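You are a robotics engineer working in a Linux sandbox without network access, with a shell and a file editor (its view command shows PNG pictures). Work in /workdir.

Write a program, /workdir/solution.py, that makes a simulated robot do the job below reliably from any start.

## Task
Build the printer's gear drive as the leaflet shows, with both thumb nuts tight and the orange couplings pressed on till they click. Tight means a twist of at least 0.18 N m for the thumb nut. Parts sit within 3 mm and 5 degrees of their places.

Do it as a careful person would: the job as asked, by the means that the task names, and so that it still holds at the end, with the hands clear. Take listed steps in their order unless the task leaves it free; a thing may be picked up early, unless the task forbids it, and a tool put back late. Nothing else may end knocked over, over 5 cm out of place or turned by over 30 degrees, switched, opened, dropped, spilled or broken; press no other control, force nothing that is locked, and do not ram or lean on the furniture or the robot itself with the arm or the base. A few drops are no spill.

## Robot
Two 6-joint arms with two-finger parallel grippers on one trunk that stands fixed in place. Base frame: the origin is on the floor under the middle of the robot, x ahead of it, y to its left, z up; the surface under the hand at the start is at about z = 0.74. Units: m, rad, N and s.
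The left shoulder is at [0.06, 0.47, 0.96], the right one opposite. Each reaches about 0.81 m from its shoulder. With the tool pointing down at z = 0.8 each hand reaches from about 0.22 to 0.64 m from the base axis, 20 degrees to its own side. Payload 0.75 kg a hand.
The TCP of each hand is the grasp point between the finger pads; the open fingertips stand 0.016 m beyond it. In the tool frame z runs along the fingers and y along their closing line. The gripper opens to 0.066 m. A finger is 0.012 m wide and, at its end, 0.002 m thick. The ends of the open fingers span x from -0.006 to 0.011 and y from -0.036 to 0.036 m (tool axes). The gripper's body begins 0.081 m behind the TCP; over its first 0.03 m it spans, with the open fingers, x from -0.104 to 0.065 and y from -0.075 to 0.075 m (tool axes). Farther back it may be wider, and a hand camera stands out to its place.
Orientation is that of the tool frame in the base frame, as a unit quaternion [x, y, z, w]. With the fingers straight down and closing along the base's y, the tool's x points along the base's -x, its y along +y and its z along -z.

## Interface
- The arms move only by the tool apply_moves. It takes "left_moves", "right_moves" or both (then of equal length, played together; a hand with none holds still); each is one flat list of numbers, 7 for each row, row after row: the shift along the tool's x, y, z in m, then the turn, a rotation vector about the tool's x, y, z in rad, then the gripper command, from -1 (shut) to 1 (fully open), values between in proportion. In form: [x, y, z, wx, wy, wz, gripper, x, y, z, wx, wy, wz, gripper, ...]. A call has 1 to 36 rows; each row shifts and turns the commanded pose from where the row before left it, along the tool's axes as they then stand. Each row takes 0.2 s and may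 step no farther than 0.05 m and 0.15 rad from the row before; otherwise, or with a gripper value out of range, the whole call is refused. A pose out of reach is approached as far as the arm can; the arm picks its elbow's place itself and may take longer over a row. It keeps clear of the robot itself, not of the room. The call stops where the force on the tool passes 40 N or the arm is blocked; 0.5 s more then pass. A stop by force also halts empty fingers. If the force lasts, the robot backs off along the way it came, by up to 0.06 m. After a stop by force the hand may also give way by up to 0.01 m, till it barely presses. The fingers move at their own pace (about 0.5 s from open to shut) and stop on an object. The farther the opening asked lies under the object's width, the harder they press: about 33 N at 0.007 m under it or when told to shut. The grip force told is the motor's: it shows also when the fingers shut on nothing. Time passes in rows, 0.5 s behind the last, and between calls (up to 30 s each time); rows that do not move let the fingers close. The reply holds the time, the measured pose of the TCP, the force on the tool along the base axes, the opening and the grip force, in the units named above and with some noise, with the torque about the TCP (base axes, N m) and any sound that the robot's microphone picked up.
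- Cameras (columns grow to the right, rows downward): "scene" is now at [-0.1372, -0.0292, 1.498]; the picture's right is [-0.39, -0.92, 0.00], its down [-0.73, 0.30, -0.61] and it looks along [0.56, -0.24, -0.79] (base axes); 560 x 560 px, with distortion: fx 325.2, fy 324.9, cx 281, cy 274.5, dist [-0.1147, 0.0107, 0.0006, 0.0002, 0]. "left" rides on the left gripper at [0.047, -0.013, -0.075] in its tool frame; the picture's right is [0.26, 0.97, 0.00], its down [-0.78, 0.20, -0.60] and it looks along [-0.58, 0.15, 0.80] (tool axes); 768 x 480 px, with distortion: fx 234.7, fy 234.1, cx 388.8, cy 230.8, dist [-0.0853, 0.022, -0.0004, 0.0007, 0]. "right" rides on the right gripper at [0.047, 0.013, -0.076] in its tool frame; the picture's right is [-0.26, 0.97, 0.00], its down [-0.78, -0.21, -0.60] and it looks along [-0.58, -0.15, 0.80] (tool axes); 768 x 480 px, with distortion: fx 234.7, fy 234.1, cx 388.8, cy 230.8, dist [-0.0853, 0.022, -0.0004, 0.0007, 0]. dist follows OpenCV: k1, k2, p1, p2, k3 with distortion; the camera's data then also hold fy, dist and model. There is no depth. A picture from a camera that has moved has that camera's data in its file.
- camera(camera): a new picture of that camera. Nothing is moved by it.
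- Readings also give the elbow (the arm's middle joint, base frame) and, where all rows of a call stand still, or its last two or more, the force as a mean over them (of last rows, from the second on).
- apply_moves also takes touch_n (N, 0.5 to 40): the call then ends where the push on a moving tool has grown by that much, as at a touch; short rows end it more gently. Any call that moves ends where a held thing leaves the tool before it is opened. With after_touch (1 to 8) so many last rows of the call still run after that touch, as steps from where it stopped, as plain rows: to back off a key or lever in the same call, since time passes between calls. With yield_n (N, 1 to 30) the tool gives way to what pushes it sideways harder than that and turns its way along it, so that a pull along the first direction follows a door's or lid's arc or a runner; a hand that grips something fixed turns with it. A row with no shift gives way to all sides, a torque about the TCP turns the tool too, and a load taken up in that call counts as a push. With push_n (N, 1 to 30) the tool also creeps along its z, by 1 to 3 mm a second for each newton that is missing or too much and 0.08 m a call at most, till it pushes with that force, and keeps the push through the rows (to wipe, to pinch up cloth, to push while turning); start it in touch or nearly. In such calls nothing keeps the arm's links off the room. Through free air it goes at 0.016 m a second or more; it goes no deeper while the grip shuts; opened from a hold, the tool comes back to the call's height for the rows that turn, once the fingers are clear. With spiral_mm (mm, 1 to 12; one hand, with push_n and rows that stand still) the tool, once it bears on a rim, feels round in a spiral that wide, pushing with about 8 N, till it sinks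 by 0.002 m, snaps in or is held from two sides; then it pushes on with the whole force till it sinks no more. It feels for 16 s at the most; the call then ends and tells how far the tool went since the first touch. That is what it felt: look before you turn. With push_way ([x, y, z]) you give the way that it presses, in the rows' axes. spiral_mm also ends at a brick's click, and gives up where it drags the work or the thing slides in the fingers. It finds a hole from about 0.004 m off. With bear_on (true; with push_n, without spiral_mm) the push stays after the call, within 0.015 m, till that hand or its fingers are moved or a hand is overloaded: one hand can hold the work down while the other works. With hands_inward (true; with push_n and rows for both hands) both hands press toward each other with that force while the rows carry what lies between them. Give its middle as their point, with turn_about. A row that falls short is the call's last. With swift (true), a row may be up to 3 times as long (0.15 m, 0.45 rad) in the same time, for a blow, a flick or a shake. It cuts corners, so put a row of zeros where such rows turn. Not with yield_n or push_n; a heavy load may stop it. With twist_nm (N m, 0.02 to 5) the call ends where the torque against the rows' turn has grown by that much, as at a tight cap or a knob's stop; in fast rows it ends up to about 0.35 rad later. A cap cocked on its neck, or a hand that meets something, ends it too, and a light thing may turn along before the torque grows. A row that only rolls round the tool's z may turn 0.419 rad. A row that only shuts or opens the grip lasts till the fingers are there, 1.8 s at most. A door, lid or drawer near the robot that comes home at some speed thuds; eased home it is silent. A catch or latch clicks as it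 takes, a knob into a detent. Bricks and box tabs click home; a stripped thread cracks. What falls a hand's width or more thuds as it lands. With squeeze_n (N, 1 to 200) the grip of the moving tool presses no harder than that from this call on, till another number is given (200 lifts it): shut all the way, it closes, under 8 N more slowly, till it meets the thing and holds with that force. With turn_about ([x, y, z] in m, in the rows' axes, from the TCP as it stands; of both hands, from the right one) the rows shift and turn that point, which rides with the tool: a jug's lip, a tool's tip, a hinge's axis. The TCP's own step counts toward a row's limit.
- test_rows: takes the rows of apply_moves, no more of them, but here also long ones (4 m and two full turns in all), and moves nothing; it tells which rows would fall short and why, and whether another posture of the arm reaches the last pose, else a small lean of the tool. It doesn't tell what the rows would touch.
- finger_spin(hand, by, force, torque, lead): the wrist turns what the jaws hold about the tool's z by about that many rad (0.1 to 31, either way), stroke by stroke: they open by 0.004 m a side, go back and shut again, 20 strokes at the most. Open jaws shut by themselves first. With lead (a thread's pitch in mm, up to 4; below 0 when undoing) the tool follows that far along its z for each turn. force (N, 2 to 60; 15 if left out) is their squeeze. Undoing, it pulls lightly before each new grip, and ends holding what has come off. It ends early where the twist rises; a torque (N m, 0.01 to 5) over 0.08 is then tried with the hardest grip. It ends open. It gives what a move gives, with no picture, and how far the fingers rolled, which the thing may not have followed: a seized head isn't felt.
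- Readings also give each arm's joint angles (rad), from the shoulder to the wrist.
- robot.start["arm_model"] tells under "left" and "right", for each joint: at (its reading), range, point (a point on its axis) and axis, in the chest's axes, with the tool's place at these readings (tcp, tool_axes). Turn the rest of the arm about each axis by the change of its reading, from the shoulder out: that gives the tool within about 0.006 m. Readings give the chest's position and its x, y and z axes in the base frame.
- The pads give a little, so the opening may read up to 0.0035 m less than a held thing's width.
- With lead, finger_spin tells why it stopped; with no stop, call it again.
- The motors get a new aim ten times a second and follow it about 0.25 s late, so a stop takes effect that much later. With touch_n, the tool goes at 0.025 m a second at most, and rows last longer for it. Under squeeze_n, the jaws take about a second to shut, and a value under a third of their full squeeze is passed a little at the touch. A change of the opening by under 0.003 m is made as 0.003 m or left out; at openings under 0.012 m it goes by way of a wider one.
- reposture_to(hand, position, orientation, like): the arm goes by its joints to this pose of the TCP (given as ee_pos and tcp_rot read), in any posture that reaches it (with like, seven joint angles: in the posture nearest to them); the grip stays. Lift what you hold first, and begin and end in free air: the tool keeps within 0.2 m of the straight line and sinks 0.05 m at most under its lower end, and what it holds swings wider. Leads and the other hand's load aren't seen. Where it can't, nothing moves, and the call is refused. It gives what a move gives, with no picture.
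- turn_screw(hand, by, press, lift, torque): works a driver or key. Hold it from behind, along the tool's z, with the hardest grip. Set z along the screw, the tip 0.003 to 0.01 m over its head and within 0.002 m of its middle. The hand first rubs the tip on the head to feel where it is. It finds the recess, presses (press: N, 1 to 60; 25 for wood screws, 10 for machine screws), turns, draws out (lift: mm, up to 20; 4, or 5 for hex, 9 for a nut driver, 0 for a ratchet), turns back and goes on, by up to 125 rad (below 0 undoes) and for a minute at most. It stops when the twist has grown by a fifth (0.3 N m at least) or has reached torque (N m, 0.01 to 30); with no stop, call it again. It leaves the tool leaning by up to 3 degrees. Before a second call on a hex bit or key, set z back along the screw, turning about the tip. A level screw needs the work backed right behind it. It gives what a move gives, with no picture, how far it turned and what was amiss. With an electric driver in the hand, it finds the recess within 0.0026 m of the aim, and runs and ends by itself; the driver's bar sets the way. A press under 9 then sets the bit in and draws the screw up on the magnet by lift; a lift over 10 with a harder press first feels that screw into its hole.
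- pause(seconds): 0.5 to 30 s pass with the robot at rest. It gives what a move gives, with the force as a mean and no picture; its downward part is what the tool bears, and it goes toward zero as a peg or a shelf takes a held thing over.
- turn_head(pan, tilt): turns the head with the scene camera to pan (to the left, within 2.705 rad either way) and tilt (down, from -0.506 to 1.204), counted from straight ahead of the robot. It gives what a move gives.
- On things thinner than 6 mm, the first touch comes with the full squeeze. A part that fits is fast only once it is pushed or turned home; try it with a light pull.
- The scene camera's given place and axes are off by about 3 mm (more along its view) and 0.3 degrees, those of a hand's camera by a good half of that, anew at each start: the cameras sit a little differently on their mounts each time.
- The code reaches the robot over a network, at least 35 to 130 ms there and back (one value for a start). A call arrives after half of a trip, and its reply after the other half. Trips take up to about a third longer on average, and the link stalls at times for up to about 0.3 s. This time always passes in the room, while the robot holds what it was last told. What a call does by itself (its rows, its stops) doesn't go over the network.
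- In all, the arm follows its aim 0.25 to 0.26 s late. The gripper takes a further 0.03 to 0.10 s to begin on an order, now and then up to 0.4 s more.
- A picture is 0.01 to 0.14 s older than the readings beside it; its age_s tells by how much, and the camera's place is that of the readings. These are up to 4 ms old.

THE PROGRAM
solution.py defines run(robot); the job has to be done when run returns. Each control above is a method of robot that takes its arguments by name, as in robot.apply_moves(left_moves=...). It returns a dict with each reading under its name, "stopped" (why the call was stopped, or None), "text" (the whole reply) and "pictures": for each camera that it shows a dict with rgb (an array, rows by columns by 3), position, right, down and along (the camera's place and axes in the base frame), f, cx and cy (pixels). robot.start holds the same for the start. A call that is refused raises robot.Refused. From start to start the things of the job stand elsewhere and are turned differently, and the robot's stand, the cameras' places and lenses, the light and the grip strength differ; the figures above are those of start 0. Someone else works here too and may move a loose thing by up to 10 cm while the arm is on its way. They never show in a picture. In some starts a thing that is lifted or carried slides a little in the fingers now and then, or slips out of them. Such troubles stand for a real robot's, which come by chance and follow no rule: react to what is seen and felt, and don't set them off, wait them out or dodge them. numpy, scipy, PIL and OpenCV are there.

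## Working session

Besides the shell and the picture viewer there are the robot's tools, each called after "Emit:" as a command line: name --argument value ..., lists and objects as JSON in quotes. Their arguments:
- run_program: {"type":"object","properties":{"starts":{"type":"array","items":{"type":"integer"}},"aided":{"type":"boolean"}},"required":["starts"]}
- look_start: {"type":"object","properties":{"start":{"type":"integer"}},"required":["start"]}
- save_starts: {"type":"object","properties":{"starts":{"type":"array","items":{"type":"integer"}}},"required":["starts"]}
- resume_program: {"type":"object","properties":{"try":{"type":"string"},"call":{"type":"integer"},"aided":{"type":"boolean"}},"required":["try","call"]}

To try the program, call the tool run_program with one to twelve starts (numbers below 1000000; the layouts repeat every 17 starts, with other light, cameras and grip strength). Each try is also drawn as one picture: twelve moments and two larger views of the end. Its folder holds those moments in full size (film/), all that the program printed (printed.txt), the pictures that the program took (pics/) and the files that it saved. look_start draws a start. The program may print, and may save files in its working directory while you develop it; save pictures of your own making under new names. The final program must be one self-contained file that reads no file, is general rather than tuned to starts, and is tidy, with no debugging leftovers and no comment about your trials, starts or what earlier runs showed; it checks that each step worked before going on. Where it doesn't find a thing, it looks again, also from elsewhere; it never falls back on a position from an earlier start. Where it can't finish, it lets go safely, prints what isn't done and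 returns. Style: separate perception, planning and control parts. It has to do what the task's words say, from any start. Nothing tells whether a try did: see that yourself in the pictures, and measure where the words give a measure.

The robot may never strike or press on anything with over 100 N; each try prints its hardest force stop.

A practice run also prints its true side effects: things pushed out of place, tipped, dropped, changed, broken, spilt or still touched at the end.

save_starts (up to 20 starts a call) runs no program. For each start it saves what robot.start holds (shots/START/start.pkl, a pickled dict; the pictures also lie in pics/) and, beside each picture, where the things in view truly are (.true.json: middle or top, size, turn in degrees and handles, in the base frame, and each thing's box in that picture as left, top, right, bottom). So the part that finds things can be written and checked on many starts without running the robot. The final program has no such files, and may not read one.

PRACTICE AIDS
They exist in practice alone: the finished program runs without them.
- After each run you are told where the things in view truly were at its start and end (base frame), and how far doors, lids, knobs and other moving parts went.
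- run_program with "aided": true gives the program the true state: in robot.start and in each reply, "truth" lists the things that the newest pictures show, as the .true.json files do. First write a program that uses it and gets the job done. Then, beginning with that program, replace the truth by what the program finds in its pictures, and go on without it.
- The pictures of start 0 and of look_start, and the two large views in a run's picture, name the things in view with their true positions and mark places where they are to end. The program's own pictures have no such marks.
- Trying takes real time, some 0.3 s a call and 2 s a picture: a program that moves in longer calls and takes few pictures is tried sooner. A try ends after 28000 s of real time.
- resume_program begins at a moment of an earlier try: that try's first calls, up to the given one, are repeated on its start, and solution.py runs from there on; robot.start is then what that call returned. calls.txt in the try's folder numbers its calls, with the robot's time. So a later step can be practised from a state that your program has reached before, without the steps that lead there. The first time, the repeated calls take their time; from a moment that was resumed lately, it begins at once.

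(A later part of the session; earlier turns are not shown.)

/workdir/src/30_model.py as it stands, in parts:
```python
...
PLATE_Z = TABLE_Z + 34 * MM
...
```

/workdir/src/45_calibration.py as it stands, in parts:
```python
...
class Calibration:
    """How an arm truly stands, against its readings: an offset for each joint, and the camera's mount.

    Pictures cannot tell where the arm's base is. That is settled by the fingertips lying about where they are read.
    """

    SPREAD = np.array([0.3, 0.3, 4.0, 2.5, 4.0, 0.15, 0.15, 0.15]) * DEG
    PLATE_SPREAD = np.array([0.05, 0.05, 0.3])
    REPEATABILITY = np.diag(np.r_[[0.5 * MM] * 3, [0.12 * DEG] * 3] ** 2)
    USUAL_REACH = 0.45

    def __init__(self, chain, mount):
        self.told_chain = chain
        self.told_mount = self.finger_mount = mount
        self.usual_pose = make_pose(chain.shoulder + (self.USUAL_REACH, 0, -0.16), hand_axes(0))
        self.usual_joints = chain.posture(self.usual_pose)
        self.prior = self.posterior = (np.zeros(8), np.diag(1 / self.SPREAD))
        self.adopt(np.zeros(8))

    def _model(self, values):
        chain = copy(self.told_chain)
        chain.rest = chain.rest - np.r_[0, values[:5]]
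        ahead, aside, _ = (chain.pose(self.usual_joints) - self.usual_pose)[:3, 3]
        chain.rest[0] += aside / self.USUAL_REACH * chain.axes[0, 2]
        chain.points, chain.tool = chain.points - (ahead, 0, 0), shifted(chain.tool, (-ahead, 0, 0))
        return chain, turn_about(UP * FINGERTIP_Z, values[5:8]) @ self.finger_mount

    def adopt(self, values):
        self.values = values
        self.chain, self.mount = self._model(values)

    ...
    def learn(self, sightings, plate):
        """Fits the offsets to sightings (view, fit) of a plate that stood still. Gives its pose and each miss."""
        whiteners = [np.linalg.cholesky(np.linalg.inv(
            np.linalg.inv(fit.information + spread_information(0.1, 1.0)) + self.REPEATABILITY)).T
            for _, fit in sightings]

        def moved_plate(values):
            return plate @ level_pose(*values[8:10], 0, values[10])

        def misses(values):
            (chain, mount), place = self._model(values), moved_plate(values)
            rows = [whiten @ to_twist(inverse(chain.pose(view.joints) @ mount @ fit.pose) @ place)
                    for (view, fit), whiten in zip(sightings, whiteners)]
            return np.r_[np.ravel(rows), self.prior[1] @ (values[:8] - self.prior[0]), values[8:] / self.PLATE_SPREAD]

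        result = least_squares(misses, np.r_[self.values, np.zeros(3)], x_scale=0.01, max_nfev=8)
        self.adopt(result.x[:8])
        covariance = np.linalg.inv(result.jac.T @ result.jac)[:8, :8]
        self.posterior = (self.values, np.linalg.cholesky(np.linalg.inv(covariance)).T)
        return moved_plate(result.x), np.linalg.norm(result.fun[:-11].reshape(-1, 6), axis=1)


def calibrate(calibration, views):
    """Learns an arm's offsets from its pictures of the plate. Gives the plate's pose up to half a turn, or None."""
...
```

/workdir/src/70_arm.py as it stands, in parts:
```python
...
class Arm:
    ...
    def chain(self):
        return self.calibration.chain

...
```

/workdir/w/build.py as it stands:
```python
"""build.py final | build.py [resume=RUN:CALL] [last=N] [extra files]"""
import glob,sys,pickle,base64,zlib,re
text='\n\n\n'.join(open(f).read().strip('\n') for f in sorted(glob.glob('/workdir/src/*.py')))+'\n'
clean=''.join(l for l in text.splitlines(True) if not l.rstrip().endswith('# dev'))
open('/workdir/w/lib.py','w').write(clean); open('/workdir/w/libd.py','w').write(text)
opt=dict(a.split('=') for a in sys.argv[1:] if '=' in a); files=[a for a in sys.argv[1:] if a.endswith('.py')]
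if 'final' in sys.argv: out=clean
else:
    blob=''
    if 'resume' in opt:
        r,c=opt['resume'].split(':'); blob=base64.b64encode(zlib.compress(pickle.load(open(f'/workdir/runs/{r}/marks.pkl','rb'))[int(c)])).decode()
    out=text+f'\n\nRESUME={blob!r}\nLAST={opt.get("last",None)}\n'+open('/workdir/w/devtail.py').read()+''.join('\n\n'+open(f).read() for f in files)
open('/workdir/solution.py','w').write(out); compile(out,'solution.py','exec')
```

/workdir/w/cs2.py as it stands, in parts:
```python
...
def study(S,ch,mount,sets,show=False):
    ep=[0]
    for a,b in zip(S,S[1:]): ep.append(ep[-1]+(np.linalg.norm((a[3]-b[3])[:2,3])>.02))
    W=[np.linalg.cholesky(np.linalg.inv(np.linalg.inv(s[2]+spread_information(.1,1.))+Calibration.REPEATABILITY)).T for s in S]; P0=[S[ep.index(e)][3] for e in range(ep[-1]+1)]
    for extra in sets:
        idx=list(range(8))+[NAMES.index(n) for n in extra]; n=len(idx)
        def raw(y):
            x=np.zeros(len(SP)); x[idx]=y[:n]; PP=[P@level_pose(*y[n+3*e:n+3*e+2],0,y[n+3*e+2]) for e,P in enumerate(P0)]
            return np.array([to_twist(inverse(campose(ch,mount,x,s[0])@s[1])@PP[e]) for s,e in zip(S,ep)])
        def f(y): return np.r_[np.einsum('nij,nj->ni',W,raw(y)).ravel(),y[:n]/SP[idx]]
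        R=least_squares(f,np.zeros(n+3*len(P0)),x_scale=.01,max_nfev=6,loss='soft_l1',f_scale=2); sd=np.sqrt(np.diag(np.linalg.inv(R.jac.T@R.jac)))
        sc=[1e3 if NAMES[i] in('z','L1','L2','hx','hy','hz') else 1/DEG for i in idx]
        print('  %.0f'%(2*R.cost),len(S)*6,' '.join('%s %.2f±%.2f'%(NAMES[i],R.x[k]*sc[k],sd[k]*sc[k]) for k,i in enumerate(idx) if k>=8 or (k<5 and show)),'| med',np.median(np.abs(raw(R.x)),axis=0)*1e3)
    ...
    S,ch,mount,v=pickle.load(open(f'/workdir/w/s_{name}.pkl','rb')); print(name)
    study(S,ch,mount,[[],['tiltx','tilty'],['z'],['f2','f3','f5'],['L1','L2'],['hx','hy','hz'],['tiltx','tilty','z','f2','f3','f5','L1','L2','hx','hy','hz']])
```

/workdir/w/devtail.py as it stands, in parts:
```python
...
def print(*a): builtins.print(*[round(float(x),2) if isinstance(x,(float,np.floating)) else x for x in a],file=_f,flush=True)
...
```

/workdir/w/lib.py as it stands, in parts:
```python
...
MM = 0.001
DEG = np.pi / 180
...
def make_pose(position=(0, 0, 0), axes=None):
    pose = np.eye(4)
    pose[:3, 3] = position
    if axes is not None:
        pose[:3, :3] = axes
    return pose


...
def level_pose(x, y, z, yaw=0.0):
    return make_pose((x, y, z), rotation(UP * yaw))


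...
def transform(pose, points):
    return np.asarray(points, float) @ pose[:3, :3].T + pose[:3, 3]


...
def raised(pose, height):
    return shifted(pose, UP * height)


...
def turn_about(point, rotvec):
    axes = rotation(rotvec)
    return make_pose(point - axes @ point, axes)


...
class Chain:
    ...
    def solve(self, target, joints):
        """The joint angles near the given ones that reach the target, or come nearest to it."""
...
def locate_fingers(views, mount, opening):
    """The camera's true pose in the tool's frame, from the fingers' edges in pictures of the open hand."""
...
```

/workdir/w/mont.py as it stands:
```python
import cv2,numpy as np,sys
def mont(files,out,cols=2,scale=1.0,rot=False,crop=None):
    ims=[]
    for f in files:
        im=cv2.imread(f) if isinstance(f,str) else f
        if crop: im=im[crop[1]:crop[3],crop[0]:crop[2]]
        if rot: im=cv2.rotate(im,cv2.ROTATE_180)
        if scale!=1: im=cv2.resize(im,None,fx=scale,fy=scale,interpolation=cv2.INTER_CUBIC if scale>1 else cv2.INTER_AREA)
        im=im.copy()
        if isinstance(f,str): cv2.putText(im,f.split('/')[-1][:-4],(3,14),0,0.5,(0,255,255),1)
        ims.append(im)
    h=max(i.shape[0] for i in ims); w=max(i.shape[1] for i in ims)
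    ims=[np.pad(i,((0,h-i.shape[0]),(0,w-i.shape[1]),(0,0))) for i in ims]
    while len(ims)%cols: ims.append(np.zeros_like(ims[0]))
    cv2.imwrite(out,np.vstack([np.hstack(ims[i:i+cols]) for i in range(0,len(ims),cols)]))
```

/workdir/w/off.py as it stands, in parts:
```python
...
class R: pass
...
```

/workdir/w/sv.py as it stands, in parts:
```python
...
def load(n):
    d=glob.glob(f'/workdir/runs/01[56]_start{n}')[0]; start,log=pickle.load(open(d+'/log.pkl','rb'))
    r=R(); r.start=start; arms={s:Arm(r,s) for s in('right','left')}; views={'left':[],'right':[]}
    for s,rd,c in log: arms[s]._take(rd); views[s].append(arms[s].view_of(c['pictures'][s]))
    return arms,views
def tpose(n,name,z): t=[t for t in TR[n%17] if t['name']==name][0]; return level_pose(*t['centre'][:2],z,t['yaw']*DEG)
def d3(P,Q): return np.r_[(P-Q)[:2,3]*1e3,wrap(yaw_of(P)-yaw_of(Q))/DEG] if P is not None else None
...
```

```bash
cd /workdir; python3 - <<'E'
s=open('w/cs2.py').read()
s=s.replace("R=least_squares(f,np.zeros(n+3*len(P0)),x_scale=.01,max_nfev=6,loss='soft_l1',f_scale=2); sd=np.sqrt(np.diag(np.linalg.inv(R.jac.T@R.jac)))",
"""y=np.zeros(n+3*len(P0)); R=type('R',(),{})
        for it in range(5):
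            r0=f(y); J=np.array([(f(y+e*1e-6)-r0)/1e-6 for e in np.eye(len(y))]).T; w=1/(1+(r0/3)**2) if it>1 else np.ones(len(r0)); w[-n:]=1; H=J.T@(w[:,None]*J); y=y-np.linalg.solve(H,J.T@(w*r0))
        R.x=y; R.cost=(9*np.log(1+(f(y)/3)**2)).sum()/2; sd=np.sqrt(np.diag(np.linalg.inv(H)))""")
s=s.replace("[[],['tiltx','tilty'],['z'],['f2','f3','f5'],['L1','L2'],['hx','hy','hz'],","[[],['tiltx','tilty'],['tiltx','tilty','z'],['tiltx','tilty','f2','f3','f5'],['tiltx','tilty','L1','L2'],['tiltx','tilty','hx','hy','hz'],")
open('w/cs2.py','w').write(s)
E
time python3 w/cs2.py 017_start0 017_start1; python3 - <<'E'
import pickle
for k in (0,1,2): 
    s=pickle.load(open(f'/workdir/shots/{k}/start.pkl','rb')); print(s['chest position'],s['chest axes'])
E
```

```text
017_start0
  115 330  | med [0.33 0.21 0.17 2.41 1.82 0.93]
  110 330 tiltx 0.08±0.05 tilty 0.03±0.06 | med [0.3  0.21 0.18 2.46 1.68 0.86]
  108 330 tiltx 0.07±0.05 tilty 0.06±0.06 z 0.71±0.50 | med [0.3  0.23 0.19 2.3  1.7  0.83]
  109 330 tiltx 0.07±0.05 tilty 0.04±0.07 f2 -0.01±0.11 f3 -0.13±0.20 f5 0.03±0.10 | med [0.31 0.22 0.17 2.3  1.62 0.86]
  110 330 tiltx 0.07±0.05 tilty 0.06±0.07 L1 -0.07±0.41 L2 -0.54±0.63 | med [0.3  0.21 0.21 2.45 1.72 0.86]
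  94 330 tiltx 0.09±0.05 tilty -0.04±0.06 hx -0.71±0.18 hy -0.16±0.15 hz -0.11±0.42 | med [0.19 0.19 0.16 2.48 1.49 0.85]
  86 330 tiltx 0.07±0.05 tilty 0.00±0.08 z 0.58±1.06 f2 -0.17±0.16 f3 -0.22±0.27 f5 -0.04±0.13 L1 -0.65±0.48 L2 -1.37±0.97 hx -0.82±0.20 hy -0.26±0.15 hz 0.04±0.68 | med [0.16 0.19 0.15 2.44 1.41 0.87]
017_start1
  320 354  | med [0.47 0.31 0.28 5.03 3.39 0.85]
  237 354 tiltx -0.44±0.04 tilty 0.11±0.08 | med [0.3  0.47 0.24 4.82 2.11 0.69]
  218 354 tiltx -0.41±0.05 tilty 0.18±0.08 z 2.67±0.57 | med [0.29 0.34 0.26 4.58 2.08 0.81]
  223 354 tiltx -0.45±0.05 tilty 0.12±0.09 f2 0.06±0.10 f3 -0.32±0.20 f5 0.18±0.08 | med [0.29 0.38 0.21 4.44 1.9  0.75]
  215 354 tiltx -0.46±0.05 tilty 0.12±0.08 L1 -1.50±0.33 L2 -0.22±0.47 | med [0.37 0.32 0.17 4.9  2.12 0.62]
  194 354 tiltx -0.45±0.05 tilty 0.05±0.08 hx -0.81±0.19 hy 1.08±0.19 hz 0.93±0.56 | med [0.16 0.33 0.17 4.32 2.12 0.91]
  148 354 tiltx -0.45±0.05 tilty 0.17±0.09 z 1.96±1.21 f2 0.06±0.15 f3 -0.32±0.27 f5 -0.01±0.14 L1 -1.68±0.42 L2 -0.83±0.82 hx -1.06±0.21 hy 0.80±0.21 hz 0.36±0.99 | med [0.22 0.17 0.14 4.13 1.62 0.82]
[0.0, -0.0001, 0.9601] [[1.0, 0.0, 0.0], [0.0, 1.0, 0.0], [0.0, 0.0, 1.0]]
[-0.0002, -0.0, 0.9601] [[1.0, 0.0, 0.0], [0.0, 1.0, 0.0], [0.0, 0.0, 1.0]]
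[-0.0002, 0.0001, 0.96] [[1.0, 0.0, 0.0], [0.0, 1.0, 0.0], [0.0, 0.0, 1.0]]
real	0m29.183s
user	0m29.052s
sys	0m0.048s
```

```bash
cd /workdir; python3 - <<'E'
s=open('src/45_calibration.py').read()
s=s.replace('''an offset for each joint, and the camera's mount.
''','''its joints' offsets, its base's tilt and its camera's mount.
''')
s=s.replace('''    SPREAD = np.array([0.3, 0.3, 4.0, 2.5, 4.0, 0.15, 0.15, 0.15]) * DEG
''','''    # Five joints, the camera's turn, the base's tilt, the base's height and the hand's shift on the wrist.
    SPREAD = np.r_[np.array([0.3, 0.3, 4.0, 2.5, 4.0, 0.15, 0.15, 0.15, 0.4, 0.4]) * DEG, 1.5 * MM, MM, MM]
''')
s=s.replace('''        self.prior = self.posterior = (np.zeros(8), np.diag(1 / self.SPREAD))
        self.adopt(np.zeros(8))
''','''        self.prior = self.posterior = (0 * self.SPREAD, np.diag(1 / self.SPREAD))
        self.adopt(self.prior[0])
''')
s=s.replace('''        chain.rest = chain.rest - np.r_[0, values[:5]]
''','''        chain.rest = chain.rest - np.r_[0, values[:5]]
        base = raised(turn_about(chain.points[0], np.r_[values[8:10], 0]), values[10])
        chain.axes, chain.points = chain.axes @ base[:3, :3].T, transform(base, chain.points)
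        chain.tool = base @ chain.tool @ make_pose(np.r_[values[11:13], 0])
''')
s=s.replace("return plate @ level_pose(*values[8:10], 0, values[10])","return plate @ level_pose(*values[-3:-1], 0, values[-1])")
s=s.replace("self.prior[1] @ (values[:8] - self.prior[0]), values[8:] / self.PLATE_SPREAD]","self.prior[1] @ (values[:-3] - self.prior[0]), values[-3:] / self.PLATE_SPREAD]")
s=s.replace("self.adopt(result.x[:8])","self.adopt(result.x[:-3])").replace("[:8, :8]","[:-3, :-3]")
s=s.replace("np.linalg.norm(result.fun[:-11].reshape(-1, 6), axis=1)","np.linalg.norm(result.fun[:6 * len(sightings)].reshape(-1, 6), axis=1)")
open('src/45_calibration.py','w').write(s)
E
python3 w/build.py; cat > w/t1.py <<'E'
import sys; sys.path.insert(0,'/workdir/w')
from sv import *
for n in range(101,118):
    arms,views=load(n); o=[]
    for s in('right','left'):
        c=arms[s].calibration; k={'right':6,'left':3}[s]
        c.finger_mount,sup=locate_fingers(views[s],c.told_mount,arms[s].opening); c.adopt(c.values)
        P=calibrate(c,views[s][k:]+views[s][:k]); sd=np.sqrt(np.diag(np.linalg.inv(c.posterior[1].T@c.posterior[1])))
        o+=[s[0],(c.values[8:10]/DEG).round(2),(c.values[10:]/MM).round(1),d3(P,tpose(n,'drive plate',PLATE_Z))[:2].round(0)]+([(sd[8:10]/DEG).round(2)] if n<104 else [])
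    print(n,*o)
E
time python3 w/t1.py
```

```text
101 r [-0.04  0.27] [ 0.8 -0.4  0. ] [-1. -1.] [0.11 0.13] l [0.06 0.02] [ 1.  -0.2  0. ] [-2.  1.] [0.23 0.21]
102 r [ 0.14 -0.  ] [ 0.2 -0.7  0.3] [ 0. -0.] [0.1  0.12] l [-0.09  0.21] [ 0.6 -1.2 -0. ] [ 0. -1.] [0.24 0.2 ]
103 r [-0.41 -0.  ] [-0.2 -0.8 -0. ] [-4. -3.] [0.12 0.13] l [-0.1   0.12] [ 0.4 -0.3  0.4] [1. 1.] [0.23 0.2 ]
104 r [-0.14  0.41] [ 0.7  0.  -0.1] [-0.  0.] l [-0.31  0.21] [ 0.7 -0.4  0.3] [ 2. -0.]
105 r [-0.01  0.32] [ 0.   0.2 -0.1] [-0. -1.] l [ 0.06 -0.  ] [ 0.2 -0.4 -0.1] [0. 0.]
106 r [-0.62 -0.4 ] [ 0.  -0.1  0.4] [-3. -2.] l [ 0.32 -0.21] [ 0.2 -0.5  0.1] [-3.  1.]
107 r [-0.34 -0.03] [-0.2  0.4  1.1] [-0. -1.] l [-0.03  0.08] [ 0.4 -0.4  0.2] [-0. -1.]
108 r [0.01 0.25] [ 0.8 -0.3  0.1] [-1. -1.] l [ 0.26 -0.21] [ 0.5 -0.3  0.3] [-2. -0.]
109 r [-0.29  0.32] [ 0.6 -0.7 -0.3] [-3. -3.] l [-0.05 -0.06] [ 0.8 -0.3 -0. ] [ 1. -0.]
110 r [-0.34 -0.12] [ 0.5 -0.7 -0.1] [1. 0.] l [0.13 0.09] [-0.1 -0.7 -0. ] [-4.  1.]
111 r [ 0.05 -0.04] [0.8 0.4 0. ] [1. 2.] l [ 0.07 -0.16] [ 0.2 -0.2 -0.1] [ 0. -0.]
112 r [-0.09  0.31] [ 1.  -0.5  1. ] [-1. -1.] l [-0.2   0.19] [-0.1 -0.3  0.3] [1. 0.]
113 r [0.07 0.39] [ 2.1 -0.4 -0.5] [0. 2.] l [0.1  0.24] [ 0.3 -0.8  0.3] [-3.  2.]
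114 r [-0.12  0.25] [ 0.6 -0.5 -0.6] [-2. -1.] l [-0.11  0.2 ] [ 0.7 -0.8 -0.2] [-0.  1.]
115 r [-0.17  0.28] [ 1.2 -0.6 -0.2] [-1. -1.] l [0.07 0.12] [ 0.5 -0.5  0.3] [-2.  1.]
116 r [0.1  0.09] [ 0.3 -0.3  0.6] [0. 3.] l [ 0.04 -0.16] [0.7 0.3 0.6] [-2. -1.]
117 r [-0.45  0.18] [0.6 0.1 0.6] [-3. -1.] l [ 0.18 -0.02] [ 0.6 -0.1  0.1] [ 0. -0.]
real	0m38.153s
user	0m37.791s
sys	0m0.421s
```

```bash
cd /workdir; grep -E 'down|mesh|pick right' runs/017_start0/out.txt | cut -c1-80 | grep -v -E "^ pick.*\] *$" | head -48; grep -E 'down|mesh' runs/017_start1/out.txt | cut -c1-80 | tail -22
```

```text
 pick right brass spacer [329.62 -67.23] 56.41 0.0 39.0 44.1
 pick right brass spacer [432.65 -44.98] 48.92 0.0 18.88 142.5
   down -12.9 [ 0.22  1.05 -8.41] [ 3.4  2.  13. ]
   mesh 0.12 [ -0.09   0.61 -11.09] [2.5 2.  4.3] -0.07
   down -19.8 [ -0.1   -0.03 -21.3 ] [-0.5 -0.9  4.6]
   down -26.7 [ -0.02   0.08 -26.31] [-0.3 -0.2  5. ]
   down -33.6 [ -0.15   0.01 -33.87] [ 0.2 -0.5  4.3]
   down -40.5 [ -0.27  -0.12 -40.05] [1.7 2.6 4.8]
 pick right brass spacer [380.02  -9.8 ] 55.36 0.0 44.89 172.7
   down -12.9 [ -0.23  -0.79 -12.8 ] [-4.3 -1.5  3.5]
   down -19.8 [ -0.02  -0.75 -20.12] [-8.3 -1.4  2.7]
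   down -26.7 [  0.25   0.03 -26.75] [0.9 1.3 5.2]
   down -33.6 [  0.17  -0.12 -33.9 ] [2.4 1.5 4.4]
   down -40.5 [ -0.3   -0.28 -39.94] [3.3 0.6 5.9]
 pick right blue gear [ 391.65 -651.83] -28.87 0.0 81.57 222.2
 pick right blue gear [ 392.75 -651.63] -28.76 0.0 82.5 273.0
   down -12.5 [ -0.71   0.13 -12.74] [-1.2  0.2  3.6]
   down -19.0 [ -0.6    0.35 -18.68] [2.8 2.  4.9]
   down -25.5 [ -0.65   0.51 -24.09] [3.5 2.4 5.8]
   down -32.0 [ -0.69   0.24 -32.23] [1.4 1.5 6.7]
 pick right red gear [ 586.82 -490.37] -2.21 0.0 30.0 298.3
   down -12.5 [ -0.09  -0.04 -12.3 ] [2.6 1.7 5.4]
   down -19.0 [  0.04   0.24 -19.68] [2.2 0.4 4.4]
   down -25.5 [  0.05  -0.06 -24.89] [2.7 1.1 4.9]
   down -32.0 [  0.1   -0.06 -32.03] [-0.8  0.5  7.6]
 pick right white gear [261.29  49.7 ] 39.03 0.0 13.85 326.2
   down -12.5 [ -0.31   0.64 -12.55] [2.3 2.  5.4]
   down -19.0 [ -0.43   0.28 -18.91] [2.6 2.  4.5]
   down -25.5 [ -0.19   0.33 -25.42] [2.3 3.2 4.1]
   down -32.0 [ -0.36   0.19 -31.23] [-0.1  1.7  4.8]
 pick right yellow gear [ 462.15 -458.74] -58.37 0.0 14.07 374.6
   down -11.67 [ -1.13   0.26 -11.26] [2.2 1.7 5.3]
   down -17.33 [ -1.15  -0.1  -17.43] [-1.   0.7  4.2]
   down -23.0 [ -1.05  -0.37 -23.34] [1.6 2.7 4.5]
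 pick right yellow gear [370.77  -1.84] 56.6 0.0 40.11 412.3
 pick right yellow gear [370.04  -1.84] 56.66 0.0 39.81 490.3
   down -11.67 [ -0.1    0.22 -11.54] [-5.2 -1.9  3.2]
   down -17.33 [  0.     0.19 -16.43] [2.  1.1 4.4]
   down -23.0 [ -0.17   0.31 -22.27] [2.3 0.9 6. ]
 pick right green gear [501.22 -58.09] 43.17 8.0 37.83 517.6
 pick right green gear [409.55 -30.51] 51.67 0.0 38.5 534.6
   down -12.25 [  0.18  -0.71 -11.52] [-0.9 -1.1  5. ]
   down -18.5 [ -0.05  -0.15 -19.07] [ 0.3 -0.3  4.7]
   down -24.75 [  0.18   0.12 -23.87] [ 1.  -0.6  4.8]
   down -31.0 [  0.07  -0.27 -30.82] [-0.3  0.6  4.6]
 pick right black gear [ 293.51 -563.04] -21.88 0.0 27.13 558.0
   down -12.25 [ -0.44   0.31 -11.98] [1.7 1.3 4. ]
   down -18.5 [ -0.76   0.09 -18.36] [2.4 1.3 4.4]
   down -32.0 [ -0.52  -0.44 -29.84] [-3.3  1.  11.6]
   down -12.5 [ -1.29   0.81 -11.08] [3.  2.2 4.9]
   down -19.0 [ -1.08   0.99 -17.81] [-6.9 -0.9  3.1]
   down -25.5 [ -1.29   0.76 -24.81] [6.1 3.9 4.3]
   down -32.0 [ -1.13   0.76 -30.44] [5.6 4.4 5.8]
   down -11.67 [ -0.59  -0.75 -12.52] [-1.6  0.2  5.5]
   down -17.33 [ -0.39  -1.   -16.9 ] [-0.9  0.7  5.7]
   down -23.0 [ -0.72  -0.71 -21.46] [ 1.6  0.2 12.5]
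   down -11.67 [ -0.29   1.11 -10.81] [2.9 0.2 4.7]
   down -17.33 [ -0.37   1.   -15.86] [4.9 0.6 5.1]
   down -23.0 [ -0.34   0.91 -23.45] [4.6 0.2 5.9]
   down -12.25 [  0.02   1.55 -13.84] [ 2.7 -0.1  4.4]
   down -18.5 [  0.18   1.42 -17.77] [ 4.1 -0.2  4.7]
   down -24.75 [  0.39   1.19 -22.85] [-0.3 -0.9  4.9]
   down -31.0 [  0.39   1.06 -30.95] [ 0.9 -1.1  5.1]
   down -12.25 [-1.45 -0.03 -6.03] [-8.  -2.7 14. ]
   mesh 0.12 [-1.59 -0.17 -6.7 ] [-14.4  -3.   10.3] -0.07
   mesh -0.12 [-1.36 -0.26 -7.23] [ 3.9  2.7 13.7] 0.09
   mesh 0.25 [ -0.49  -1.38 -12.58] [-4.5 -0.3  4.1] 0.03
   down -18.5 [ -0.73  -1.39 -20.25] [0.7 2.8 5.1]
   down -24.75 [ -0.74  -1.21 -24.93] [-13.6  -2.4   4.1]
   down -31.0 [ -0.38  -0.91 -28.89] [-1.6  1.9  9.1]
```

```bash
cd /workdir; python3 - <<'E'
import sys; sys.path.insert(0,'/workdir/w')
from mont import *
d='runs/017_start0/pics/'
mont([d+n+'_right.png' for n in('062','066','135','319','421','509')],'w/a.png',cols=3,rot=True,crop=(134,0,634,400))
E
```

```text
(no output)
```

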